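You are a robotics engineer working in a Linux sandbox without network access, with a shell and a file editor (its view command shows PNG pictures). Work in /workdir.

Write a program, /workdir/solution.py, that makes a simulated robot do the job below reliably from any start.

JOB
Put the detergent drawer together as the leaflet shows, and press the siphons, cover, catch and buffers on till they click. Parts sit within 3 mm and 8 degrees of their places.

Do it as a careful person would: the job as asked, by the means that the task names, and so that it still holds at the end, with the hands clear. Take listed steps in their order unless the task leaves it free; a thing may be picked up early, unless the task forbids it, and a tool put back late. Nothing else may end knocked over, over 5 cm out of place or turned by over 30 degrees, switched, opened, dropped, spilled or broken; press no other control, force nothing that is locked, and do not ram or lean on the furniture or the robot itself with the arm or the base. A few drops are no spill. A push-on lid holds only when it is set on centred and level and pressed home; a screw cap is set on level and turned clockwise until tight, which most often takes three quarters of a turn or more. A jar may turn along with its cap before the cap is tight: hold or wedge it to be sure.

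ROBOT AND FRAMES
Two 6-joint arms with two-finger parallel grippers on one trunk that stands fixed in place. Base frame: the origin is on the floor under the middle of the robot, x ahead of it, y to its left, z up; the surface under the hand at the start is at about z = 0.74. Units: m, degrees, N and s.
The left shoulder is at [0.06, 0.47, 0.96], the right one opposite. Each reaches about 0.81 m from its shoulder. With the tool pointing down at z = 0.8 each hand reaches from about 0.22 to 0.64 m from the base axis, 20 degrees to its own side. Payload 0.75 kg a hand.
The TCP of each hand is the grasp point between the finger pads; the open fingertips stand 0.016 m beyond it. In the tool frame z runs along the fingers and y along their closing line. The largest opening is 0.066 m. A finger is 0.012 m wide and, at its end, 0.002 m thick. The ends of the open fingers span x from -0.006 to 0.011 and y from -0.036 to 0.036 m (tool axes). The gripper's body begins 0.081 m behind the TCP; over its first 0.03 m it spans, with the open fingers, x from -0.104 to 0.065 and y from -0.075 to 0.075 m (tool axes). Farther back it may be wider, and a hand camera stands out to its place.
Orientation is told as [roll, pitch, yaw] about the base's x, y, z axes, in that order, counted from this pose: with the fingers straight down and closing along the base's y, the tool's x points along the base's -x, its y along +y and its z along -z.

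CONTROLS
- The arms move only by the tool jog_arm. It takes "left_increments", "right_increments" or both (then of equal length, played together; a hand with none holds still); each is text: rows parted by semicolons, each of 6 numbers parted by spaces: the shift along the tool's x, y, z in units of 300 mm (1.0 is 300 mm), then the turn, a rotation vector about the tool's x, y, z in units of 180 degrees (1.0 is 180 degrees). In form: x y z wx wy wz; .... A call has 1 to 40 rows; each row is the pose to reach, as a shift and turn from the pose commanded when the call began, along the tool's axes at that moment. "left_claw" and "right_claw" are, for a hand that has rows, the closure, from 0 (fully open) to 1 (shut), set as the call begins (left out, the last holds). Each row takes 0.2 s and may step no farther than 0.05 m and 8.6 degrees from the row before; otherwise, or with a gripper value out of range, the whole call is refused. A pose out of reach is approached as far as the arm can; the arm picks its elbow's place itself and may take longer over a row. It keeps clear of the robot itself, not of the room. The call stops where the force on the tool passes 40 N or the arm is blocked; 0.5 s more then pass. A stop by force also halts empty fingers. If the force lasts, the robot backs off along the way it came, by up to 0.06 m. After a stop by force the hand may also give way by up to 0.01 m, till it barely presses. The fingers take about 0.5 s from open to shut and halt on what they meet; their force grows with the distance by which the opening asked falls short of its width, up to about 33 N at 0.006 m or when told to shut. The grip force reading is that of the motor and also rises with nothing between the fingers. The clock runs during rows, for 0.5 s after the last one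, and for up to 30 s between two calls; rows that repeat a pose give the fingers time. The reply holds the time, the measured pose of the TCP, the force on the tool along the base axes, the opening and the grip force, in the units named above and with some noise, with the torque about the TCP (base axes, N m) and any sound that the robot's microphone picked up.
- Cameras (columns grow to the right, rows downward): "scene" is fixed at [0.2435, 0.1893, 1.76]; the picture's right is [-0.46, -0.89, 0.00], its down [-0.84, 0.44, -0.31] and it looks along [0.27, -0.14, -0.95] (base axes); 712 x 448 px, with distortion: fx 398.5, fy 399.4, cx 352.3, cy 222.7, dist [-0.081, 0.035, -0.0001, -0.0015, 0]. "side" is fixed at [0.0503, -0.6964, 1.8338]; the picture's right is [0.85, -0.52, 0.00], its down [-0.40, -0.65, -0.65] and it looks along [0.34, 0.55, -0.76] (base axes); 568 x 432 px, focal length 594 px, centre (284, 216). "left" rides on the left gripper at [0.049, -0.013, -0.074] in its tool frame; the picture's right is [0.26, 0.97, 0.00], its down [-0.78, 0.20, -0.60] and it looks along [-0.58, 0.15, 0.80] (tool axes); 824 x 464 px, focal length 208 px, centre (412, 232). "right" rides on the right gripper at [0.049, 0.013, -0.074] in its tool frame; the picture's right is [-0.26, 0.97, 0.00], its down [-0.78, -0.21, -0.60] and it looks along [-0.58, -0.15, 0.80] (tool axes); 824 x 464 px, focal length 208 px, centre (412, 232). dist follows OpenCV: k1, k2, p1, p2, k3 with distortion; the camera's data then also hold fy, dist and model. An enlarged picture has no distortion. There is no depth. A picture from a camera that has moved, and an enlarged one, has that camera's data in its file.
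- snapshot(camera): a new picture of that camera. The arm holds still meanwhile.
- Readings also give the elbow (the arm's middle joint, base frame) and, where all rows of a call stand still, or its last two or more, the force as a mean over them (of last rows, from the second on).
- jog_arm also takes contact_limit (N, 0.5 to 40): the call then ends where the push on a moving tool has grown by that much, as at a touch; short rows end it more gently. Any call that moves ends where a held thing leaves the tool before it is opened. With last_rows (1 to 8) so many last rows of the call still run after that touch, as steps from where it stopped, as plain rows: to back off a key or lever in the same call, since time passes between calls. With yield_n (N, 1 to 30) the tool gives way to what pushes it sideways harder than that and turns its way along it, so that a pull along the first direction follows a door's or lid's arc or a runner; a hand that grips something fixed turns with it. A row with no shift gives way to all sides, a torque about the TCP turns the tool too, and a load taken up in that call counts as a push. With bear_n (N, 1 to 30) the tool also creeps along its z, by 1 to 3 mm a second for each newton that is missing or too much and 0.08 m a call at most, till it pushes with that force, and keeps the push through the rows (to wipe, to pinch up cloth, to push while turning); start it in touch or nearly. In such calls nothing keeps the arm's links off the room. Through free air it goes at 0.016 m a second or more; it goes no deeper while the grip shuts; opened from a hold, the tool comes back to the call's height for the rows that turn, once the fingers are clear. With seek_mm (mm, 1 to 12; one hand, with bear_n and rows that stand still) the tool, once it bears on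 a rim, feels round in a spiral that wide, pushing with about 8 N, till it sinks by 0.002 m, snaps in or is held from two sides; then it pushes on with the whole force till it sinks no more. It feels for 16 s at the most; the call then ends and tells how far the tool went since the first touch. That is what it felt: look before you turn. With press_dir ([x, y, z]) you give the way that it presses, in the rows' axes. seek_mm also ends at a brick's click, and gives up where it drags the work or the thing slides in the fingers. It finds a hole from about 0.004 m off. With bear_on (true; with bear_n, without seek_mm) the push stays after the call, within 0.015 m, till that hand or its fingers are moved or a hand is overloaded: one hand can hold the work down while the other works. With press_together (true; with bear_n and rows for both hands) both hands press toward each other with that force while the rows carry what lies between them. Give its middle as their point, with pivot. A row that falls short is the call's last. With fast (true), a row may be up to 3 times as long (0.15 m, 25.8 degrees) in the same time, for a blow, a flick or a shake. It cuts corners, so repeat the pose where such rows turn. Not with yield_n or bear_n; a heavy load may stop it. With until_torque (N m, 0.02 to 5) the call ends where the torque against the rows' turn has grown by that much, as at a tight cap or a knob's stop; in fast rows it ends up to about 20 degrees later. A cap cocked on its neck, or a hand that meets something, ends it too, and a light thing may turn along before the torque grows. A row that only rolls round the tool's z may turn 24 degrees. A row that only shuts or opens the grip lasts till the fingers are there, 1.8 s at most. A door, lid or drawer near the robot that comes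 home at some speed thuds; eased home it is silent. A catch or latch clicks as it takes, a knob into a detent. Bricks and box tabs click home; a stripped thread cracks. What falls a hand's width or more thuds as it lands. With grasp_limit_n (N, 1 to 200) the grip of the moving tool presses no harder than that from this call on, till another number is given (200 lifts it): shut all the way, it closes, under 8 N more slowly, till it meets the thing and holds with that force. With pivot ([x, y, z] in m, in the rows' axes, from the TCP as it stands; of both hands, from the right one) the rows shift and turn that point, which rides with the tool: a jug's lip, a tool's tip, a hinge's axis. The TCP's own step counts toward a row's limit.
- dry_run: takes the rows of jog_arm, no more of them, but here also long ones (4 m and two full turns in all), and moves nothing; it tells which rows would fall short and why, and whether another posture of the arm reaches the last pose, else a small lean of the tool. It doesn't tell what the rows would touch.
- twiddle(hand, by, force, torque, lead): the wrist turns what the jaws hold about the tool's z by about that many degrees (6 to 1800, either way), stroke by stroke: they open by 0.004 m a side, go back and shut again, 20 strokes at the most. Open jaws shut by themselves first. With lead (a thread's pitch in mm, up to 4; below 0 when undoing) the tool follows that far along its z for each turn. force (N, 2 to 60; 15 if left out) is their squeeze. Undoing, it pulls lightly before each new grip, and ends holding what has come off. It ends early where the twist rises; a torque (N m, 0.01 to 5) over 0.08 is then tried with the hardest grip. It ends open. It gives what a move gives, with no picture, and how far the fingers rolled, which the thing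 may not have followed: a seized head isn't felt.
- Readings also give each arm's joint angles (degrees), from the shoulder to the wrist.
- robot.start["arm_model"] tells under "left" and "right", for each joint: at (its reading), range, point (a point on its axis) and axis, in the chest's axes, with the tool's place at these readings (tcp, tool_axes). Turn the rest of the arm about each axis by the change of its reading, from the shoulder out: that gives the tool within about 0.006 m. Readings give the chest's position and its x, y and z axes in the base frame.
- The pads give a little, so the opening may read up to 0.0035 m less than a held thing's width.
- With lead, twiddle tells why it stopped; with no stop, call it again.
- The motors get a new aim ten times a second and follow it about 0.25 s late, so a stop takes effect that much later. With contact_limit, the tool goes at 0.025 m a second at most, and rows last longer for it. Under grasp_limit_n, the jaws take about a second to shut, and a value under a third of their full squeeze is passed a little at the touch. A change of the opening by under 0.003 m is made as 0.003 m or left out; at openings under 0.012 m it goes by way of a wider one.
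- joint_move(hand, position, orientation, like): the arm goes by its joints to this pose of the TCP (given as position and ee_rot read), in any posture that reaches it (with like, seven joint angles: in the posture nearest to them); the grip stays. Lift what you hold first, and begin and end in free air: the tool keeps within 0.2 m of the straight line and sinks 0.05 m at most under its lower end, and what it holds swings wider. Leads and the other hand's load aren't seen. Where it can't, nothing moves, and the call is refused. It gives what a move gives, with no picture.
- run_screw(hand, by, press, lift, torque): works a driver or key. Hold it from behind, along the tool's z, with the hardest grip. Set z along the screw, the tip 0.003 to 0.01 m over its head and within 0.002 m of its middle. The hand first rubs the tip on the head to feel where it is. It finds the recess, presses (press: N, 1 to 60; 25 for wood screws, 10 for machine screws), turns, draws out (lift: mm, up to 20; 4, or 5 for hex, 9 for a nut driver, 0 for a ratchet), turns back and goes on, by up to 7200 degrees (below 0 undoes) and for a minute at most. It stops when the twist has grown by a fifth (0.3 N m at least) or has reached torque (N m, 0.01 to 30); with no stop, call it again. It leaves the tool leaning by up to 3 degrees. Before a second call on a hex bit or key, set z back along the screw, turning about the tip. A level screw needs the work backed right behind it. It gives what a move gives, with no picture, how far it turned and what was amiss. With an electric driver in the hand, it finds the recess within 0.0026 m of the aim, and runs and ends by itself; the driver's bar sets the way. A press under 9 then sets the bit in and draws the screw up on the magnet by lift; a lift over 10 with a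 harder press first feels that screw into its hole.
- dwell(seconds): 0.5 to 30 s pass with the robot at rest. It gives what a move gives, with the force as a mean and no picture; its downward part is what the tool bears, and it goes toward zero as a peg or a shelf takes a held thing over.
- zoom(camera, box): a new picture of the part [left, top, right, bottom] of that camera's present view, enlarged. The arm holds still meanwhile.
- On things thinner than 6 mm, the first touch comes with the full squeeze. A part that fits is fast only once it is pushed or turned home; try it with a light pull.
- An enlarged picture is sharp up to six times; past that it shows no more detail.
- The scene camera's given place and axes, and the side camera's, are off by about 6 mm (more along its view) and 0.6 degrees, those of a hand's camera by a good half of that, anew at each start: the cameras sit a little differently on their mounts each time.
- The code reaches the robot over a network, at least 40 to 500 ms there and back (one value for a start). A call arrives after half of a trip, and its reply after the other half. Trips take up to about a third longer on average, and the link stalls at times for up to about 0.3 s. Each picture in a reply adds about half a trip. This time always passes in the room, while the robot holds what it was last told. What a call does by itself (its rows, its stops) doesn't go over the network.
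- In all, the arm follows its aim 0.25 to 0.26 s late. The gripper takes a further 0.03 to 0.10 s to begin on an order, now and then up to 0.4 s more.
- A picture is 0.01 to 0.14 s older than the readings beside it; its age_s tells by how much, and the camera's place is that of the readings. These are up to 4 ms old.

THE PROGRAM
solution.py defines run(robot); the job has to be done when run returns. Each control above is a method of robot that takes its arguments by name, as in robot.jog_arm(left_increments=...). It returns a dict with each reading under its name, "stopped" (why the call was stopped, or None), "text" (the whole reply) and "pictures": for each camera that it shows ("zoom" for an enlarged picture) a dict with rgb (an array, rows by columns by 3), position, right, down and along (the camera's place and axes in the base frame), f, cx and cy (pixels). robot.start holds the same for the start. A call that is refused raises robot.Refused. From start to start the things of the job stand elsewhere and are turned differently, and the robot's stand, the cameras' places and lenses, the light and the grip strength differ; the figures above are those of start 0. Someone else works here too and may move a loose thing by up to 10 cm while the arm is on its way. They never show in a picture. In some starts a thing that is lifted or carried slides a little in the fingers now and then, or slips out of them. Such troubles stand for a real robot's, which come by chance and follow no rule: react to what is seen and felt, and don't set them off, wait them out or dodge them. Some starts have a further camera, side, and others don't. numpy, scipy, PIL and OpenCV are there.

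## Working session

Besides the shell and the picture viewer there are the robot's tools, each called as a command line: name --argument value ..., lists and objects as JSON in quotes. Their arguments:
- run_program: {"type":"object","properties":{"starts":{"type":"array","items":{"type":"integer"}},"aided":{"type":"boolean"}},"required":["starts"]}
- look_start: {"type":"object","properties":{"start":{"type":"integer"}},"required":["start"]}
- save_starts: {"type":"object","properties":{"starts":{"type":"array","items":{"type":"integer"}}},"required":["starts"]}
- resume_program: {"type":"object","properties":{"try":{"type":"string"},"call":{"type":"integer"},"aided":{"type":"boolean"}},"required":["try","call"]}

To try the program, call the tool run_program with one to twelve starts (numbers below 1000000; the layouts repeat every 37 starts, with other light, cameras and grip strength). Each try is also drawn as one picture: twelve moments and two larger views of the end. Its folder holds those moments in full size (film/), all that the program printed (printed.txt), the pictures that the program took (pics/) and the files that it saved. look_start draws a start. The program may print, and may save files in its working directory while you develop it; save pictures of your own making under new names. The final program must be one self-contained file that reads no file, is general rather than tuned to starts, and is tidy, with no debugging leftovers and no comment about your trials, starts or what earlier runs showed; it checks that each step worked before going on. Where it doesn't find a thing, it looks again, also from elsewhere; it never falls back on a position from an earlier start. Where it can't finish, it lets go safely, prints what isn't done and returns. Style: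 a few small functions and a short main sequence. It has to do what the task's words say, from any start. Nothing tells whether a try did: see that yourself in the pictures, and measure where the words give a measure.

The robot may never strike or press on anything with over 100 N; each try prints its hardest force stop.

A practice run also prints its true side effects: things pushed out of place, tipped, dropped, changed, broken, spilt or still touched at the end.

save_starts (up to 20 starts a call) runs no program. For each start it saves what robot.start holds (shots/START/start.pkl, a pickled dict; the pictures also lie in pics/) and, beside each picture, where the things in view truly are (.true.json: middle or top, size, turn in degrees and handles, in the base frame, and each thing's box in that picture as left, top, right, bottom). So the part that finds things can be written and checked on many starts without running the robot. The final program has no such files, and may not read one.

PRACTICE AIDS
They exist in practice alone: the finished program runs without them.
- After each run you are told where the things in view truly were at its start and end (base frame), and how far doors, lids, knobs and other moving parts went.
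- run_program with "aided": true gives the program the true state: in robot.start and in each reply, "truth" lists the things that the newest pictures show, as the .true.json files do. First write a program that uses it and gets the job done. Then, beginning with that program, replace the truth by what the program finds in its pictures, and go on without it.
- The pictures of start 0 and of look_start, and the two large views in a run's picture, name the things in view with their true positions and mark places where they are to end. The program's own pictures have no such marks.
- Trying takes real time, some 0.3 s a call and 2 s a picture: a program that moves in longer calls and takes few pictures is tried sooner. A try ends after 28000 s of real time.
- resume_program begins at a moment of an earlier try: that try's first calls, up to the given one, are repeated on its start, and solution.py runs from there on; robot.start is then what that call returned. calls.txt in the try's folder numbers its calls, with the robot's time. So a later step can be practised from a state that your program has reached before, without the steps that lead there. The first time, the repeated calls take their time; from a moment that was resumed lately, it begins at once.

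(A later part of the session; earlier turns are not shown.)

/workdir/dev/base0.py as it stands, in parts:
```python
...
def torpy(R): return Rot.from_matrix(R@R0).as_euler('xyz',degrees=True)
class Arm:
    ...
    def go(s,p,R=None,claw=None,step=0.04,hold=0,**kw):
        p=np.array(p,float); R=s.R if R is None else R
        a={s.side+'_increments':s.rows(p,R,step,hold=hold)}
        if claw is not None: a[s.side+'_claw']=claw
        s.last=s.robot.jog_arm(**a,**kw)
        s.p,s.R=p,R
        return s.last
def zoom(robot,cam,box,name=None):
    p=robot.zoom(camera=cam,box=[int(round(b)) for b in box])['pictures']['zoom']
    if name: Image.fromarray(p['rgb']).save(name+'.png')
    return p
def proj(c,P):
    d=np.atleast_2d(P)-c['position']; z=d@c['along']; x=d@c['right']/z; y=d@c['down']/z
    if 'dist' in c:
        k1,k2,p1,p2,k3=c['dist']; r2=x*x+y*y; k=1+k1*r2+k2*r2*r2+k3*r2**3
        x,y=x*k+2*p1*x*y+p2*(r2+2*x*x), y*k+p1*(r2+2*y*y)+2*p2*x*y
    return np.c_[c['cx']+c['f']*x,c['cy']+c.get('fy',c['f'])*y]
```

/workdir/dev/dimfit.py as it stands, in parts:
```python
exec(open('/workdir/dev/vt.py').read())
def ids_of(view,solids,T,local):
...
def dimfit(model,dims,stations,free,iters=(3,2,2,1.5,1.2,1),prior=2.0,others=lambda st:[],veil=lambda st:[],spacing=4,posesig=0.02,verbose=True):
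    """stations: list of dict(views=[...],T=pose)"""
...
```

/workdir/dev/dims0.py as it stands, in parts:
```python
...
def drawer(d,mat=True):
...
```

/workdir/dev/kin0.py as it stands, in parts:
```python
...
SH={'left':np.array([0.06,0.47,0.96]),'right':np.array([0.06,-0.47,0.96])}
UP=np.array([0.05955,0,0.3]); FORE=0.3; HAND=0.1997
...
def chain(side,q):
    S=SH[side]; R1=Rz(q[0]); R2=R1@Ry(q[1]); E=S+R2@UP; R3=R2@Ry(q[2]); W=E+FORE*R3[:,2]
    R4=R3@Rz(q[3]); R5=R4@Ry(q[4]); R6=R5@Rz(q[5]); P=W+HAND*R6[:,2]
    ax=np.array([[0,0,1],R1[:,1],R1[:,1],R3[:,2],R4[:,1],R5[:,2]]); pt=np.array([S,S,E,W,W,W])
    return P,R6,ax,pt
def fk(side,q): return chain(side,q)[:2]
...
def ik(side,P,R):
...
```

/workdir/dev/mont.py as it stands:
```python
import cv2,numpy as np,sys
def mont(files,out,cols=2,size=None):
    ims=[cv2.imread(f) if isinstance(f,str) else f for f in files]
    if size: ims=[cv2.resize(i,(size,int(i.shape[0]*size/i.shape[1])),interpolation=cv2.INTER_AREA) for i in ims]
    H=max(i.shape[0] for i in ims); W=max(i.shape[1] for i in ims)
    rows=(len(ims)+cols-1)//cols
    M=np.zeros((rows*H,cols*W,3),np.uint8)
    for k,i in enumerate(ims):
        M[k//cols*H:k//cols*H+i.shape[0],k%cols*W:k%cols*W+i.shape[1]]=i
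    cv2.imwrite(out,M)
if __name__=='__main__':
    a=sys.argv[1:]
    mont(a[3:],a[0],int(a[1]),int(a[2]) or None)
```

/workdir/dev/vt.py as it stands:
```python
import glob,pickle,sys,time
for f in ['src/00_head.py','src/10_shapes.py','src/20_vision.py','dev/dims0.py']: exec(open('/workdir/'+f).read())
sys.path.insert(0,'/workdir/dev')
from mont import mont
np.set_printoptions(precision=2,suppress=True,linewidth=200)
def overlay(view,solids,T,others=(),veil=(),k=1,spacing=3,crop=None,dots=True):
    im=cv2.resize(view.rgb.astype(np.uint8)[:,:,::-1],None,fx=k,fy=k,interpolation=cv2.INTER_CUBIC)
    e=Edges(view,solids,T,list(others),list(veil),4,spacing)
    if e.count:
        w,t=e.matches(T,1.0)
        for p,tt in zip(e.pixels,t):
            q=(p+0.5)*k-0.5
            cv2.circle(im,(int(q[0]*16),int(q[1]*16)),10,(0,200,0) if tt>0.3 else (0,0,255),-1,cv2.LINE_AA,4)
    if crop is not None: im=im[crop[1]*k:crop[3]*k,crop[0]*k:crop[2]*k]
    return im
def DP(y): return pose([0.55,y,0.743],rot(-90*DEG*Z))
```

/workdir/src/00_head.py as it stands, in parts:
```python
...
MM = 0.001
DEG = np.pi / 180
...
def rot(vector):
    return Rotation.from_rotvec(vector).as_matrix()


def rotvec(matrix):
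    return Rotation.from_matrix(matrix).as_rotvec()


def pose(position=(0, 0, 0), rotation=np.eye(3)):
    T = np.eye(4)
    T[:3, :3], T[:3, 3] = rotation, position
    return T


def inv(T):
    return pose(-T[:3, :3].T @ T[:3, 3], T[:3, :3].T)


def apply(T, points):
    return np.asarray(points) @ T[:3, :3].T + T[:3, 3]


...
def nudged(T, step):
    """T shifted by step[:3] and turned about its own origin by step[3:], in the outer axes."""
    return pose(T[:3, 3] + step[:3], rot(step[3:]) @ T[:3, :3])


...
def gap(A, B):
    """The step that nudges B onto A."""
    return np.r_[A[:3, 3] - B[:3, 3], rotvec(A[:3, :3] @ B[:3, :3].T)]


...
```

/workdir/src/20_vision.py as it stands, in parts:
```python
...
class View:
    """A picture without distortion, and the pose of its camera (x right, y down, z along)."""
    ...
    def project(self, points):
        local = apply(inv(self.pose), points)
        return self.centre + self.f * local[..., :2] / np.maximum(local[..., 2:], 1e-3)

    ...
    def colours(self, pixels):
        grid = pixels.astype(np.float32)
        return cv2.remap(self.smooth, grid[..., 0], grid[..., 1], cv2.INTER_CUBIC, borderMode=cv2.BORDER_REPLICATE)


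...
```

View /workdir/v/a.png

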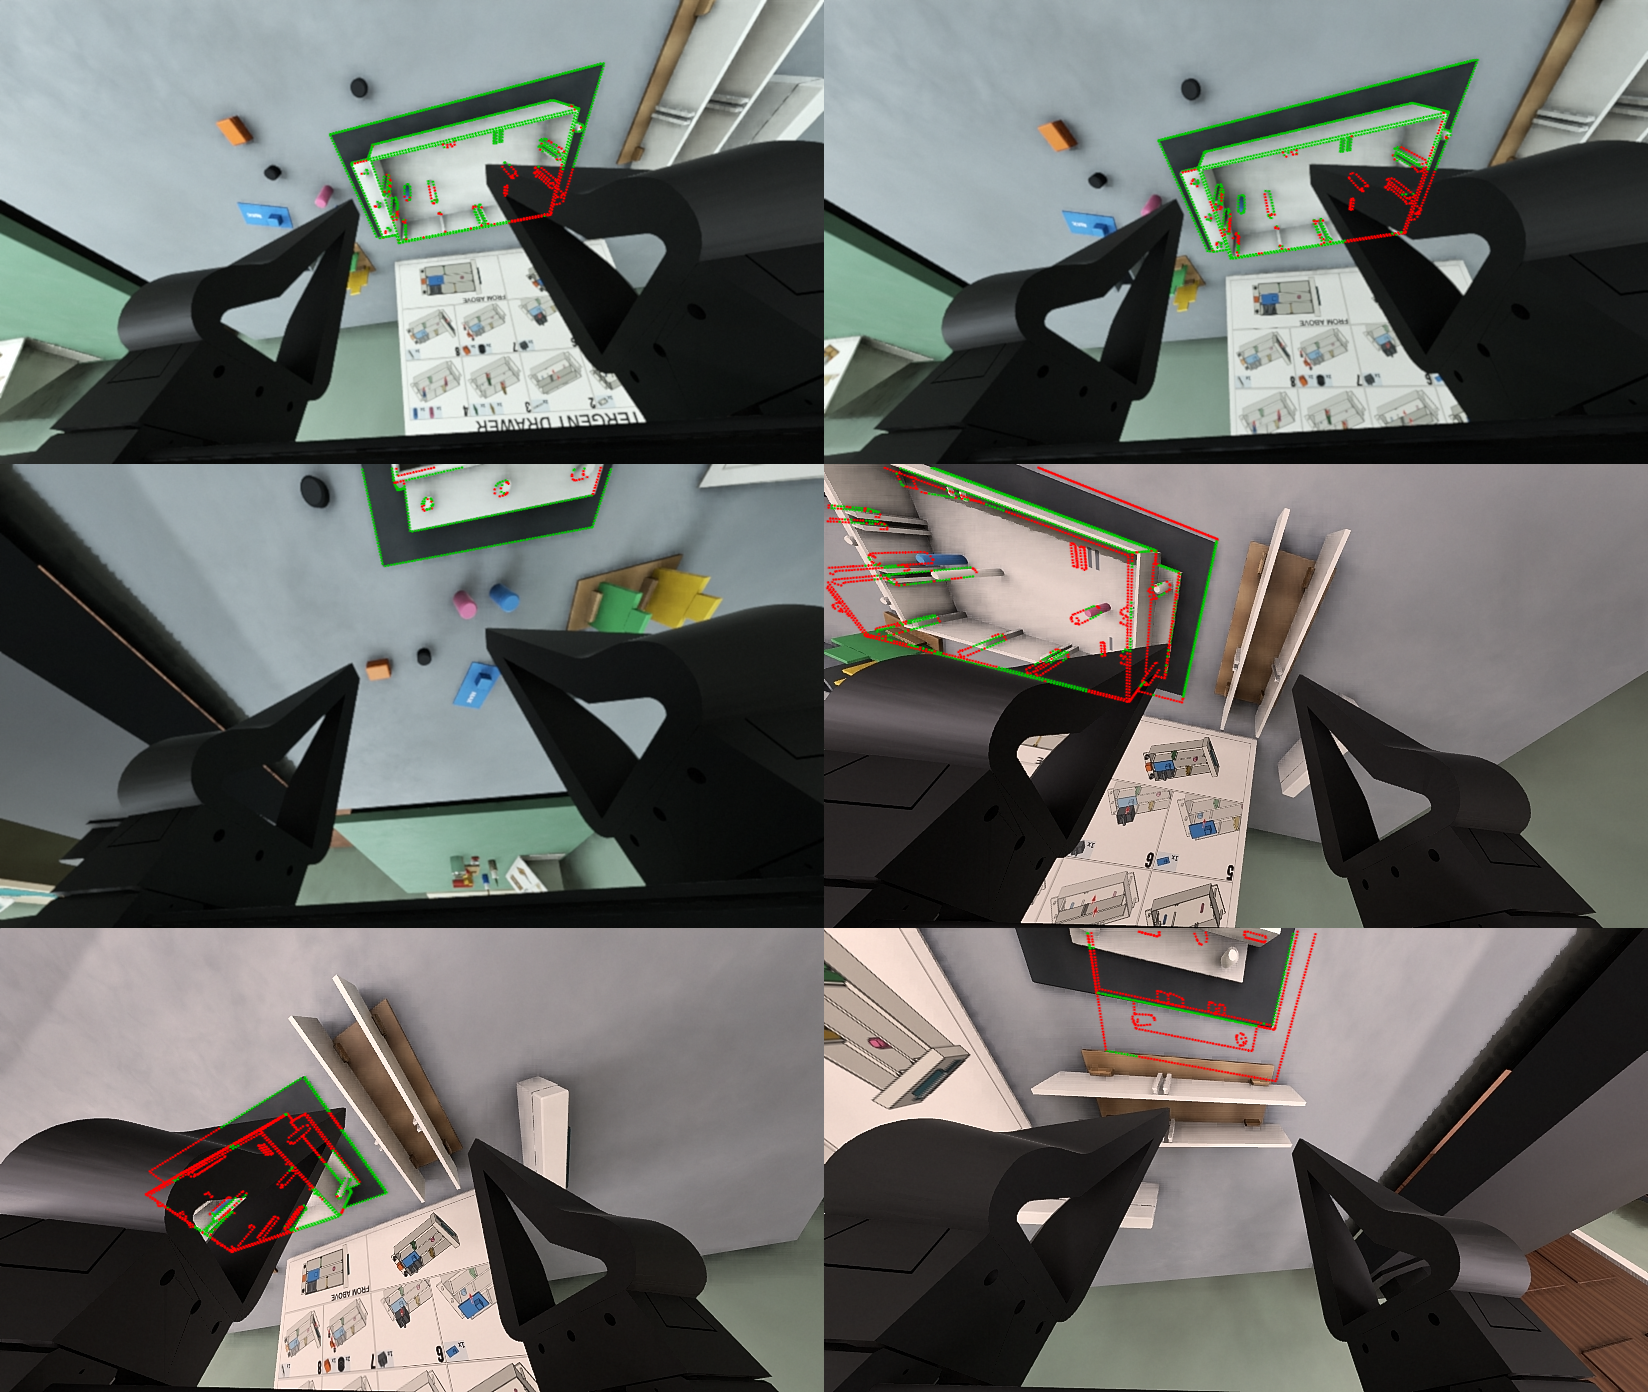

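```bash
cd /workdir && cat > dev/t8.py <<'E'
exec(open('dev/dimfit.py').read()); exec(open('dev/kin0.py').read())
from scipy.optimize import least_squares
S=drawer(DD); res=pickle.load(open('v/kin.pkl','rb'))
def torques(side,q):
    P,R,ax,pt=chain(side,q); E,W=pt[2],pt[3]
    coms=[((pt[0]+E)/2,0.8,2),((E+W)/2,0.7,4),(W+0.08*R[:,2],0.9,6)]
    return np.array([sum(m*np.cross(c-pt[j],[0,0,-9.8])@ax[j] for c,m,n in coms if j<n) for j in range(6)])
def model(e,x):
    side,q=e['side'],e['q']; dq=x[:6]+x[6:12]*torques(side,q)
    A=pose(*fk(side,q+dq))@inv(pose(*fk(side,q)))@e['tool']
    B=pose(SH[side])@nudged(np.eye(4),x[18:24])@pose(-SH[side])
    return B@A@nudged(np.eye(4),x[12:18])@inv(e['tool'])@e['camread']
sig=np.r_[np.full(6,0.04),[1e-6,.005,.005,.01,.01,1e-6],np.full(3,0.003),np.full(3,0.01),np.full(3,0.003),np.full(3,0.004)]
for run in res:
    pics=pickle.load(open(f'runs/{run}/out.pkl','rb'))['out']
    for e,o in zip(res[run],pics): e['v']=View(o['pic'])
    for side in ('left','right'):
        E=[e for e in res[run] if e['side']==side]; x=np.zeros(24)
        for it in range(3):
            G=[e for e in E if e['score']>0.55]
            def r(x):
                out=[x/sig]
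                for e in G:
                    g=gap(e['camread']@inv(model(e,x))@e['T'],e['fp'])
                    L=np.linalg.cholesky(np.linalg.inv(np.linalg.inv(e['info']+np.eye(6))+np.diag([.0005]*3+[.002]*3)**2)); out.append(L.T@g)
                return np.concatenate(out)
            x=least_squares(r,x,loss='soft_l1',x_scale=sig).x
            if it==2: break
            for e in E:
                T=e['camread']@inv(model(e,x))@e['T']; rr=e['v'].pose[:3,3]-T[:3,3]
                A=np.zeros((6,6)); A[:3,:3]=np.eye(3)*0.003; A[3:,3:]=np.eye(3)*0.012; A[:3,3:]=np.cross(np.eye(3),-rr).T*0.012
                f=Fit([e['v']],S,T,A,spacing=3); e.update(fp=f.pose,info=f.information,score=f.score+0.1,cam=e['T']@inv(f.pose)@e['v'].pose)
        print(run,side,'dq',x[:6]/DEG,'sag',x[6:12]/DEG,'mount',x[12:15]*1e3,x[15:18]/DEG,'base',x[18:21]*1e3,x[21:]/DEG)
        for e in E:
            to=inv(e['camread'])@e['tool']; g=gap(e['cam']@to,model(e,x)@to); print('  ',np.degrees(e['q']).round(0),'%.2f'%(e['score']-0.1),g[:3]*1e3,g[3:]/DEG)
E
time python3 dev/t8.py
```

```text
007_start0 left dq [-0.01  0.34  0.9   0.05  0.67 -0.31] sag [-0.    0.   -0.31  0.01 -0.02  0.  ] mount [-1.84  1.93  0.99] [ 0.08 -0.26 -0.03] base [ 2.83 -0.14 -0.85] [ 0.02  0.11 -0.  ]
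   [-33.  22.  80.  -0.  77. -33.] 0.65 [-0.77  0.29 -0.39] [-0.06 -0.16  0.07]
   [-47.  59.  15.  -0. 106. -47.] 0.65 [ 0.2   0.33 -0.12] [-0.07  0.02  0.03]
   [-46.  61.  12.  -0. 106. -47.] 0.67 [-0.17  0.45 -0.14] [-0.08 -0.02 -0.01]
   [-39.  43.  55.  -0.  84. -39.] 0.68 [-0.61  0.46 -0.45] [-0.14 -0.25  0.03]
   [-44.  63.  13.  -0. 104. -44.] 0.67 [-0.71  0.74 -0.29] [-0.09 -0.16 -0.01]
   [-32.  39.  58.  -0.  85.  13.] 0.45 [ 0.61 -0.64  0.3 ] [ 0.13 -0.03 -0.07]
   [-27.  33.  68.  -0.  80.  63.] 0.66 [ 1.   -0.37  0.66] [ 0.19  0.31 -0.14]
   [-36.  45.  48.  -0.  87.  54.] 0.72 [ 0.81 -0.1   0.23] [-0.06  0.18 -0.08]
   [-16.  24.  80.  -0.  77.  74.] 0.64 [0.64 0.42 1.07] [ 0.11  0.09 -0.14]
   [-8. 38. 51. -1. 91. 82.] 0.64 [-2.3  -0.32  1.94] [ 0.21 -0.53  0.09]
   [-13.  -0. 110.  -1.  71.  32.] 0.40 [-1.84 -0.37  2.19] [ 0.36 -0.17  0.1 ]
   [-40.  34.  59.  -0.  87. -39.] 0.68 [-0.11  0.03 -0.24] [-0.04 -0.02  0.01]
   [-36.  45.  44.  -0.  90. -81.] 0.66 [ 0.99 -0.54  0.52] [ 0.11  0.16 -0.07]
   [ -40.   62.   12.   -0.  106. -123.] 0.73 [1.6  0.17 0.32] [-0.1   0.51  0.05]
   [ -33.   42.   55.   -0.   84. -116.] 0.71 [ 0.41 -0.25  0.2 ] [ 0.11  0.09 -0.03]
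   [-41.  24.  73.  -0.  84. -35.] 0.62 [-0.53  0.19  0.05] [-0.03  0.05  0.06]
007_start0 right dq [ 1.02 -1.2  -1.71 -3.36 -2.79 -1.4 ] sag [ 0.   -0.    0.67  0.03 -0.03  0.  ] mount [-0.46 -3.65 -3.68] [ 0.16  0.12 -0.06] base [-5.48  3.88  8.19] [-0.71  1.27  0.01]
   [36. 26. 73.  0. 80. 36.] 0.63 [-0.28  0.4   0.42] [-0.01 -0.   -0.12]
   [ 47.  59.  15.  -0. 107.  47.] 0.67 [1.41 1.03 8.01] [ 1.33 -1.08  0.11]
   [ 46.  60.  14.  -0. 105.  46.] 0.65 [-2.62 -3.   -7.7 ] [-0.89  0.91  0.11]
   [ 46.  61.  13.  -0. 106.  46.] 0.66 [ 0.38 -0.22 -0.27] [ 0.21 -0.04  0.03]
   [33. 27. 78.  0. 76. 33.] 0.59 [-1.11  0.5   0.79] [-0.26 -0.26 -0.15]
   [ 34.  34.  61.   0.  85. -11.] 0.45 [0.42 0.47 1.41] [-0.21  0.13  0.17]
   [ 29.  29.  71.   0.  81. -61.] 0.64 [ 0.74  1.18 -0.3 ] [-0.12 -0.06 -0.09]
   [ 38.  42.  51.   0.  87. -52.] 0.71 [0.23 0.45 0.91] [-0.25  0.14 -0.01]
   [ 18.  21.  82.   0.  78. -72.] 0.66 [ 0.99 -0.35  0.16] [-0.05 -0.02  0.05]
   [ 10.  33.  57.   1.  90. -80.] 0.61 [-0.26 -0.91  0.63] [-0.02 -0.12  0.11]
   [ 16.  -4. 111.   0.  74. -30.] 0.44 [ 0.21 -1.12  2.07] [-0.16 -0.08  0.06]
   [42. 31. 60.  0. 88. 41.] 0.64 [-0.7   0.08  0.73] [ 0.01  0.01 -0.11]
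   [38. 42. 46.  0. 92. 83.] 0.70 [-1.47  1.2   0.09] [-0.33 -0.15 -0.11]
   [ 42.  58.  15.   0. 106. 128.] 0.73 [0.91 1.05 1.99] [-0.17  0.19  0.16]
   [ 35.  39.  59.   0.  84. 122.] 0.82 [-6.64 -3.48 -7.37] [-1.58  1.73 -0.08]
   [45. 23. 72. -0. 86. 42.] 0.57 [0.24 0.98 0.7 ] [-0.01  0.17 -0.16]
007_start1 left dq [ 1.55  2.02  0.9  -3.95  5.36 -0.86] sag [ 0.   -0.07 -1.24  0.02 -0.15 -0.  ] mount [4.37 0.27 1.34] [-0.28  0.26 -0.04] base [ 4.13  3.81 -0.14] [0.01 0.11 0.01]
   [-42.  36.  57.  -0.  86. -42.] 0.71 [ 1.13  0.44 -0.39] [-0.11  0.11  0.03]
   [-47.  57.  18.  -0. 105. -47.] 0.16 [-4.96  9.29  0.64] [ 1.83  0.66 -0.15]
   [-46.  62.  16.  -0. 103. -46.] 0.74 [-0.61  2.52 -0.82] [-0.07 -0.05 -0.4 ]
   [-38.  45.  54.  -0.  82. -38.] 0.20 [-5.32  0.13  0.67] [-0.34 -0.21  0.09]
   [-43.  65.  14.  -0. 102. -43.] 0.74 [-0.01  0.48 -0.67] [-0.19 -0.05 -0.15]
   [-30.  41.  58.  -0.  82.  14.] 0.25 [-1.26 -0.2   0.46] [ 0.03 -0.15  0.15]
   [-26.  35.  68.  -0.  78.  64.] 0.75 [-0.31  0.25  1.2 ] [ 0.02  0.03 -0.  ]
   [-35.  48.  47.  -0.  85.  55.] 0.75 [1.34 0.05 0.83] [ 0.03  0.19 -0.02]
   [-15.  28.  79.  -1.  74.  75.] 0.67 [-0.67  0.25  0.55] [ 0.05  0.04 -0.1 ]
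   [-7. 41. 50. -1. 89. 82.] 0.66 [-0.67 -1.22  0.62] [ 0.17 -0.03  0.1 ]
   [-12.   2. 111.  -1.  67.  34.] 0.27 [-1.31  0.65  0.57] [-0.    0.12  0.02]
   [-38.  35.  60.  -0.  84. -38.] 0.73 [ 0.46  0.19 -0.75] [-0.1   0.06  0.02]
   [-35.  47.  44.  -0.  89. -80.] 0.81 [ 1.03 -2.47 -0.25] [ 0.1  -0.13  0.04]
   [ -38.   60.   19.   -0.  100. -122.] 0.35 [-4.91  5.54  8.62] [ 2.1   1.31 -0.52]
   [ -31.   45.   54.   -1.   82. -115.] 0.26 [-4.79  0.72  1.5 ] [-0.24  0.73 -0.56]
   [-40.  26.  74.  -0.  80. -34.] 0.60 [-0.18  1.43 -0.52] [-0.14  0.14  0.08]
007_start1 right dq [-0.01 -0.04 -0.32 -0.03 -0.49  0.76] sag [-0.    0.01  0.08 -0.   -0.02  0.  ] mount [-5.98  1.08  0.65] [-0.28  0.03  0.03] base [-0.49  1.55 -0.55] [-0.11  0.03 -0.  ]
   [26. 16. 90.  0. 74. 26.] 0.68 [0.17 0.53 0.27] [-0.07  0.05 -0.07]
   [45. 43. 45. -0. 92. 44.] 0.69 [ 0.32 -0.48  0.64] [0.06 0.13 0.  ]
   [41. 58. 33. -0. 90. 41.] 0.65 [-0.56 -1.15 -0.15] [ 0.3  -0.2   0.05]
   [42. 66. 16. -0. 98. 42.] 0.66 [-0.18 -0.88  0.1 ] [ 0.26 -0.21  0.07]
   [28. 36. 75.  0. 70. 28.] 0.62 [-0.69  0.16 -0.3 ] [-0.08 -0.36 -0.07]
   [ 29.  43.  57.   0.  80. -16.] 0.58 [0.45 0.26 0.21] [-0.11  0.27 -0.  ]
   [ 25.  39.  66.   0.  76. -65.] 0.72 [0.7  0.4  0.44] [-0.11  0.2   0.11]
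   [ 34.  52.  45.   0.  84. -56.] 0.69 [-0.13  0.07 -0.13] [-0.09  0.    0.01]
   [ 14.  32.  77.   0.  72. -76.] 0.69 [ 0.69 -0.09  0.68] [-0.1  -0.02  0.16]
   [  7.  46.  46.   0.  88. -83.] 0.57 [-2.69 -0.31  1.31] [-0.06 -0.61 -0.16]
   [ 11.   7. 110.   1.  63. -35.] 0.40 [ 0.17 -0.81  2.34] [-0.32  0.02  0.19]
   [37. 38. 60.  0. 82. 37.] 0.71 [-0.16 -0.89 -0.5 ] [ 0.28 -0.16  0.02]
   [34. 51. 42.  0. 87. 79.] 0.68 [ 0.63 -0.52  0.05] [0.16 0.44 0.  ]
   [ 37.  65.  14.   0. 101. 118.] 0.65 [2.07 0.38 0.06] [ 0.04  0.68 -0.  ]
   [ 30.  49.  52.   0.  80. 111.] 0.68 [-0.14  0.29 -0.11] [-0.16  0.03 -0.01]
   [38. 28. 76. -0. 78. 29.] 0.62 [0.27 0.51 0.44] [-0.04  0.2  -0.09]
real	0m57.026s
user	1m17.875s
sys	0m1.168s
```

```bash
cd /workdir && cat > dev/t9.py <<'E'
exec(open('dev/vt.py').read())
res=pickle.load(open('v/kin.pkl','rb'))
for run in res:
  o=pickle.load(open(f'runs/{run}/out.pkl','rb'))['out']
  for side in ('left','right'):
    M=[(i,inv(e['tool'])@e['camread']) for i,e in enumerate(res[run]) if e['side']==side]
    P=np.median([m[:3,3] for i,m in M],0); R=np.median([rotvec(m[:3,:3]) for i,m in M],0); print(run,side,(P*1e3),np.round(R,4).tolist())
    for i,m in M:
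        g=gap(m,pose(P,rot(R)))
        if np.linalg.norm(g[:3])>0.0008: print('  ',i,g[:3]*1e3,g[3:]/DEG,o[i]['pic']['age_s'],o[i]['r']['text'][-120:].replace('\n','|'))
E
python3 dev/t9.py
```

```text
007_start0 left [ 48.48 -12.93 -74.62] [-0.5448, -0.419, 1.2652]
007_start0 right [ 49.19  13.34 -73.56] [-0.4492, -0.5835, 1.7597]
   17 [-0.37  0.31 -1.65] [-0.49 -0.36  0.02] 0.026 : [120.0, -220.0]|chest position: [-0.0, 0.0002, 0.9599]|chest axes: [[1.0, 0.0, 0.0], [0.0, 1.0, 0.0], [0.0, 0.0, 1.0]]
   18 [ 0.42 -0.38  3.78] [0.43 0.45 0.04] 0.033 : [120.0, -220.0]|chest position: [-0.0, 0.0002, 0.9599]|chest axes: [[1.0, 0.0, 0.0], [0.0, 1.0, 0.0], [0.0, 0.0, 1.0]]
   22 [-0.71  0.43  0.03] [ 0.05 -0.06  0.01] 0.052 : [230.0, -110.0]|chest position: [-0.0, 0.0002, 0.9599]|chest axes: [[1.0, 0.0, 0.0], [0.0, 1.0, 0.0], [0.0, 0.0, 1.0]]
   23 [-0.84 -0.29  0.3 ] [ 0.09 -0.03 -0.  ] 0.042 : [220.0, -120.0]|chest position: [-0.0, 0.0002, 0.9599]|chest axes: [[1.0, 0.0, 0.0], [0.0, 1.0, 0.0], [0.0, 0.0, 1.0]]
   24 [-1.11  0.06  0.11] [ 0.02 -0.01 -0.03] 0.051 : [240.0, -100.0]|chest position: [-0.0, 0.0002, 0.9599]|chest axes: [[1.0, 0.0, 0.0], [0.0, 1.0, 0.0], [0.0, 0.0, 1.0]]
   28 [ 0.1  -0.79 -0.12] [-0.1   0.1  -0.02] 0.047 f: [90.0, -250.0]|chest position: [-0.0, 0.0002, 0.9599]|chest axes: [[1.0, 0.0, 0.0], [0.0, 1.0, 0.0], [0.0, 0.0, 1.0]]
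   29 [-0.03 -0.73 -1.76] [-0.36  0.32 -0.03] 0.035 f: [40.0, -300.0]|chest position: [-0.0, 0.0002, 0.9599]|chest axes: [[1.0, 0.0, 0.0], [0.0, 1.0, 0.0], [0.0, 0.0, 1.0]]
   30 [-0.34 -1.67  1.09] [0.1  0.06 0.01] 0.043 f: [50.0, -290.0]|chest position: [-0.0, 0.0002, 0.9599]|chest axes: [[1.0, 0.0, 0.0], [0.0, 1.0, 0.0], [0.0, 0.0, 1.0]]
007_start1 left [ 48.31 -12.79 -74.72] [-0.5435, -0.4181, 1.2633]
   2 [-0.16 -0.08 -1.53] [ 0.2  -0.1   0.02] 0.035  of: [220.0, -130.0]|chest position: [0.0001, 0.0, 0.96]|chest axes: [[1.0, 0.0, 0.0], [0.0, 1.0, 0.0], [0.0, 0.0, 1.0]]
   3 [-0.11 -0.15 -1.48] [ 0.18 -0.27  0.01] 0.032  of: [210.0, -130.0]|chest position: [0.0001, 0.0, 0.96]|chest axes: [[1.0, 0.0, 0.0], [0.0, 1.0, 0.0], [0.0, 0.0, 1.0]]
   4 [-0.17  0.4  -0.78] [ 0.08 -0.05 -0.02] 0.037  of: [210.0, -130.0]|chest position: [0.0001, 0.0, 0.96]|chest axes: [[1.0, 0.0, 0.0], [0.0, 1.0, 0.0], [0.0, 0.0, 1.0]]
   13 [-0.21  0.01  3.13] [-0.62 -0.3  -0.02] 0.048 z of: [290.0, -50.0]|chest position: [0.0001, 0.0, 0.96]|chest axes: [[1.0, 0.0, 0.0], [0.0, 1.0, 0.0], [0.0, 0.0, 1.0]]
   14 [-0.29 -0.5  -2.24] [0.15 0.07 0.02] 0.045 z of: [290.0, -60.0]|chest position: [0.0001, 0.0, 0.96]|chest axes: [[1.0, 0.0, 0.0], [0.0, 1.0, 0.0], [0.0, 0.0, 1.0]]
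007_start1 right [ 49.18  12.37 -73.51] [-0.4479, -0.5814, 1.759]
   22 [-0.02  1.13 -0.06] [-0.06 -0.07  0.02] 0.028 [0.0001, 0.0, 0.96]|chest axes: [[1.0, 0.0, 0.0], [0.0, 1.0, 0.0], [0.0, 0.0, 1.0]]|stops so far: 1, the hardest at 40 N
   23 [-0.23  1.4  -0.1 ] [-0.04 -0.02  0.02] 0.032 [0.0001, 0.0, 0.96]|chest axes: [[1.0, 0.0, 0.0], [0.0, 1.0, 0.0], [0.0, 0.0, 1.0]]|stops so far: 1, the hardest at 40 N
   24 [ 0.11  1.09 -0.26] [-0.06 -0.09 -0.01] 0.034 [0.0001, 0.0, 0.96]|chest axes: [[1.0, 0.0, 0.0], [0.0, 1.0, 0.0], [0.0, 0.0, 1.0]]|stops so far: 1, the hardest at 40 N
   25 [-0.02  1.04 -0.38] [-0.02 -0.04  0.  ] 0.038 [0.0001, 0.0, 0.96]|chest axes: [[1.0, 0.0, 0.0], [0.0, 1.0, 0.0], [0.0, 0.0, 1.0]]|stops so far: 1, the hardest at 40 N
   29 [-1.01 -0.23 -0.11] [-0.01 -0.    0.01] 0.046 [0.0001, 0.0, 0.96]|chest axes: [[1.0, 0.0, 0.0], [0.0, 1.0, 0.0], [0.0, 0.0, 1.0]]|stops so far: 1, the hardest at 40 N
   30 [-1.21 -0.41  0.02] [ 0.11  0.01 -0.03] 0.016 [0.0001, 0.0, 0.96]|chest axes: [[1.0, 0.0, 0.0], [0.0, 1.0, 0.0], [0.0, 0.0, 1.0]]|stops so far: 1, the hardest at 40 N
```

```bash
cd /workdir
cat > dev/e4.py <<'E'
def run(robot):
    out={}; s='left'
    robot.joint_move(hand='right',position=[0.22,-0.55,1.05],orientation=[0,0,0])
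    C=robot.start['pictures']['scene']; eye=np.array(C['position'])
    P=np.array([0.56,0.25,1.12]); d=(P-eye)/np.linalg.norm(P-eye)
    z=np.array([0.9,-0.4,0]); z-=d*(z@d); z/=np.linalg.norm(z); w=np.cross(z,d)
    for name,x in (('px',d),('py',w),('mx',-d),('my',-w)):
        Q=np.c_[x,np.cross(z,x),z]
        robot.joint_move(hand=s,position=P.tolist(),orientation=torpy(Q).tolist()); r=robot.dwell(seconds=1)
        for j,back in enumerate((0.03,0.11)):
            u,v=proj(C,P-back*z)[0]; W=120 if j==0 else 220
            out[f'{name}{j}']=dict(pic=zoom(robot,'scene',[u-W/2,v-W*.315,u+W/2,v+W*.315],f'{name}{j}'),r={k:v for k,v in r.items() if k!='pictures'})
    for s,P in (('left',[0.4,0.42,0.85]),('right',[0.35,-0.5,0.85])):
        r=robot.joint_move(hand=s,position=P,orientation=[0,0,0])
        for c in (0,0.25,0.5,0.75,0.9,1):
            r=robot.jog_arm(**{s+'_increments':'0 0 0 0 0 0;0 0 0 0 0 0;0 0 0 0 0 0;0 0 0 0 0 0',s+'_claw':c}); print(c,r[s+'_gripper_width'],r[s+'_grip_force'])
            out[f'{s}{c}']=dict(pic=robot.snapshot(camera=s)['pictures'][s],z=zoom(robot,s,[412-130,232-70,412+130,232+76],f'{s}{c}'),r={k:v for k,v in r.items() if k!='pictures'})
    pickle.dump(out,open('out.pkl','wb'))
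E
cat dev/base0.py dev/kin0.py dev/e4.py > solution.py
```

```text
(no output)
```

run_program --starts '[0]'

```text
start 0: the program crashed; ended at 2 s after 2 calls; force stops 0; side effects: none; picture: runs/014_start0/film.png
truly, at the start (base frame, m): long divider middle [0.498, 0.311, 0.768], turned 2.0 degrees; long divider middle [0.5, 0.263, 0.768], turned 2.0 degrees; liquid gate middle [0.67, -0.213, 0.776], turned -85.0 degrees; prewash baffle middle [0.718, -0.208, 0.776], turned -85.0 degrees; powder sieve middle [0.634, -0.297, 0.771], turned -103.0 degrees; drawer front middle [0.596, 0.38, 0.77], turned -91.0 degrees; blue siphon middle [0.567, -0.186, 0.76], turned -105.0 degrees; pink siphon middle [0.53, -0.186, 0.76], turned -81.0 degrees; softener cover middle [0.551, -0.31, 0.749], turned -112.0 degrees; rubber buffer middle [0.416, -0.087, 0.748], turned -101.0 degrees; rubber buffer middle [0.483, -0.246, 0.748], turned -79.0 degrees; release catch middle [0.423, -0.254, 0.749], turned -89.0 degrees; divider holder middle [0.499, 0.289, 0.748], turned -88.0 degrees; detergent drawer middle [0.55, 0.018, 0.773], turned -90.0 degrees; gate holder middle [0.694, -0.211, 0.748], turned -85.0 degrees
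truly, at the end (base frame, m): long divider middle [0.498, 0.311, 0.768], turned 2.0 degrees; long divider middle [0.5, 0.263, 0.768], turned 2.0 degrees; liquid gate middle [0.67, -0.213, 0.776], turned -85.0 degrees; prewash baffle middle [0.718, -0.208, 0.776], turned -85.0 degrees; powder sieve middle [0.634, -0.297, 0.771], turned -103.0 degrees; drawer front middle [0.596, 0.38, 0.77], turned -91.0 degrees; blue siphon middle [0.567, -0.186, 0.76], turned -105.0 degrees; pink siphon middle [0.53, -0.186, 0.76], turned -81.0 degrees; softener cover middle [0.551, -0.31, 0.749], turned -112.0 degrees; rubber buffer middle [0.416, -0.087, 0.748], turned -101.0 degrees; rubber buffer middle [0.483, -0.246, 0.748], turned -79.0 degrees; release catch middle [0.423, -0.254, 0.749], turned -89.0 degrees; divider holder middle [0.499, 0.289, 0.748], turned -88.0 degrees; detergent drawer middle [0.55, 0.018, 0.773], turned -90.0 degrees
Traceback (most recent call last):
  File "solution.py", line 68, in run
    robot.joint_move(hand=s,position=P.tolist(),orientation=torpy(Q).tolist()); r=robot.dwell(seconds=1)
    ~~~~~~~~~~~~~~~~^^^^^^^^^^^^^^^^^^^^^^^^^^^^^^^^^^^^^^^^^^^^^^^^^^^^^^^^^^
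Refused: it found no way there; nothing moved
```

```bash
cd /workdir && python3 - <<'E'
s=open('dev/e4.py').read()
s=s.replace("""        robot.joint_move(hand=s,position=P.tolist(),orientation=torpy(Q).tolist()); r=robot.dwell(seconds=1)
""","""        q=ik(s,P,Q); print(name,np.degrees(q).round(0))
        path=[fk(s,qa+(q-qa)*k/30) for k in range(1,31)]; qa=q
        rows=[np.r_[A.R.T@(p-A.p)/0.3,Rot.from_matrix(A.R.T@Rk).as_rotvec(degrees=True)/180] for p,Rk in path]
        for p,Rk in path: A.go(p,Rk)
        r=robot.dwell(seconds=1)
""").replace("    for name,x in","    A=Arm(robot,s); qa=ik(s,A.p,A.R)\n    for name,x in").replace("z=np.array([0.9,-0.4,0])","z=np.array([0.9,-0.4,0])").replace("P=np.array([0.56,0.25,1.12])","P=np.array([0.6,0.23,1.12])")
s=s.replace("(('px',d),('py',w),('mx',-d),('my',-w))","(('py',w),('mx',-d),('my',-w))")
open('dev/e4.py','w').write(s)
exec(open('dev/base0.py').read()); exec(open('dev/kin0.py').read())
eye=np.array([0.2435,0.1893,1.76]);P=np.array([0.6,0.23,1.12]); d=(P-eye)/np.linalg.norm(P-eye)
z=np.array([0.9,-0.4,0]); z-=d*(z@d); z/=np.linalg.norm(z); w=np.cross(z,d)
for x in (d,w,-d,-w): print(np.degrees(ik('left',P,np.c_[x,np.cross(z,x),z])).round())
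E
```

```text
[ -21.   22.  104. -169.   61. -172.]
[ -21.   22.  104. -169.   61.  -82.]
[ -21.   22.  104. -169.   61.    8.]
[ -21.   22.  104. -169.   61.   98.]
```

```bash
cd /workdir && python3 - <<'E'
s=open('dev/e4.py').read()
s=s.replace("q=ik(s,P,Q);","q=ik(s,P,Q); q[3]+=np.pi; q[4]*=-1; q[5]=(q[5]+2*np.pi)%(2*np.pi)-np.pi;").replace("(('py',w),('mx',-d),('my',-w))","(('py',w),('px',d),('my',-w),('mx',-d))")
s=s.replace("    for s,P in (('left'","    for k in range(1,31): A.go(*fk(s,qa+(q0-qa)*k/30))\n    for s,P in (('left'").replace("qa=ik(s,A.p,A.R)","qa=q0=ik(s,A.p,A.R)")
open('dev/e4.py','w').write(s)
E
cat dev/base0.py dev/kin0.py dev/e4.py > solution.py
```

```text
(no output)
```

run_program --starts '[0]'

```text
start 0: the program ran to its end; ended at 185 s after 201 calls; force stops 0; side effects: none; picture: runs/015_start0/film.png
truly, at the start (base frame, m): long divider middle [0.498, 0.311, 0.768], turned 2.0 degrees; long divider middle [0.5, 0.263, 0.768], turned 2.0 degrees; liquid gate middle [0.67, -0.213, 0.776], turned -85.0 degrees; prewash baffle middle [0.718, -0.208, 0.776], turned -85.0 degrees; powder sieve middle [0.634, -0.297, 0.771], turned -103.0 degrees; drawer front middle [0.596, 0.38, 0.77], turned -91.0 degrees; blue siphon middle [0.567, -0.186, 0.76], turned -105.0 degrees; pink siphon middle [0.53, -0.186, 0.76], turned -81.0 degrees; softener cover middle [0.551, -0.31, 0.749], turned -112.0 degrees; rubber buffer middle [0.416, -0.087, 0.748], turned -101.0 degrees; rubber buffer middle [0.483, -0.246, 0.748], turned -79.0 degrees; release catch middle [0.423, -0.254, 0.749], turned -89.0 degrees; divider holder middle [0.499, 0.289, 0.748], turned -88.0 degrees; detergent drawer middle [0.55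, 0.018, 0.773], turned -90.0 degrees; gate holder middle [0.694, -0.211, 0.748], turned -85.0 degrees
truly, at the end (base frame, m): long divider middle [0.498, 0.311, 0.768], turned 2.0 degrees; long divider middle [0.5, 0.263, 0.768], turned 2.0 degrees; liquid gate middle [0.67, -0.213, 0.776], turned -85.0 degrees; prewash baffle middle [0.718, -0.208, 0.776], turned -85.0 degrees; powder sieve middle [0.634, -0.297, 0.771], turned -103.0 degrees; drawer front middle [0.596, 0.38, 0.77], turned -91.0 degrees; blue siphon middle [0.567, -0.186, 0.76], turned -105.0 degrees; pink siphon middle [0.53, -0.186, 0.76], turned -81.0 degrees; softener cover middle [0.551, -0.31, 0.749], turned -112.0 degrees; rubber buffer middle [0.416, -0.087, 0.748], turned -101.0 degrees; rubber buffer middle [0.483, -0.246, 0.748], turned -79.0 degrees; release catch middle [0.423, -0.254, 0.749], turned -89.0 degrees; divider holder middle [0.499, 0.289, 0.748], turned -88.0 degrees; detergent drawer middle [0.55, 0.018, 0.773], turned -90.0 degrees
py [-21.  22. 104.  11. -61.  98.]
px [-21.  22. 104.  11. -61.   8.]
my [-21.  22. 104.  11. -61. -82.]
mx [ -21.   22.  104.   11.  -61. -172.]
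0 0.066 0.1
0.25 0.05 0.0
0.5 0.033 0.0
0.75 0.0159 0.0
0.9 0.006 0.0
1 0.0 25.8
0 0.066 0.0
0.25 0.05 0.2
0.5 0.033 0.1
0.75 0.0159 0.1
0.9 0.006 0.0
1 0.0 26.0
```

```bash
cd /workdir && cat >> dev/vt.py <<'E'
def rpy(r,p,y): return Rotation.from_euler('xyz',[r,p,y],degrees=True).as_matrix()@np.diag([-1.,1,-1])
def TOOL(r,side): return pose(r[side+'_position'],rpy(*r[side+'_ee_rot']))
E
cat > dev/t10.py <<'E'
exec(open('dev/vt.py').read())
o=pickle.load(open('runs/015_start0/out.pkl','rb')); ims=[]
for k,ax,off in (('py0',0,-0.033),('px0',1,0.0),('py1',0,0),('px1',1,0)):
    v=View(o[k]['pic']); T=TOOL(o[k]['r'],'left'); fine=k[-1]=='0'
    sc=6 if fine else 3; z0,z1=(-105,30) if fine else (-230,40); h=(65 if fine else 125)
    zz,aa=np.meshgrid(np.arange(z0,z1,1/sc),np.arange(h,-h,-1/sc)); P=np.zeros(zz.shape+(3,)); P[...,2]=zz*MM; P[...,ax]=aa*MM
    eye=apply(inv(T),v.pose[:3,3]); P[...,1-ax]=abs(off)*np.sign(eye[1-ax])
    im=v.colours(v.project(apply(T,P))); im=(np.clip(im/255,0,1)**0.5*255).astype(np.uint8)[:,:,::-1].copy()
    st=10 if fine else 20
    for z in range(z0//st*st+st,z1,st): cv2.line(im,((z-z0)*sc,0),((z-z0)*sc,2*h*sc),(0,0,255) if z==0 else (0,200,200),1); cv2.putText(im,str(z),((z-z0)*sc+2,12),0,0.4,(255,0,0))
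    for a in range(-h//st*st+st,h,st): cv2.line(im,(0,(h-a)*sc),((z1-z0)*sc,(h-a)*sc),(0,0,255) if a==0 else (0,200,200),1); cv2.putText(im,str(a),(2,(h-a)*sc-2),0,0.4,(255,0,0))
    ims.append(im); print(k,eye)
mont(ims,'v/a.png',2)
E
python3 dev/t10.py
```

```text
py0 [-0.01  0.73 -0.  ]
px0 [-0.73 -0.01 -0.01]
py1 [-0.01  0.73 -0.  ]
px1 [-0.73 -0.01 -0.01]
```

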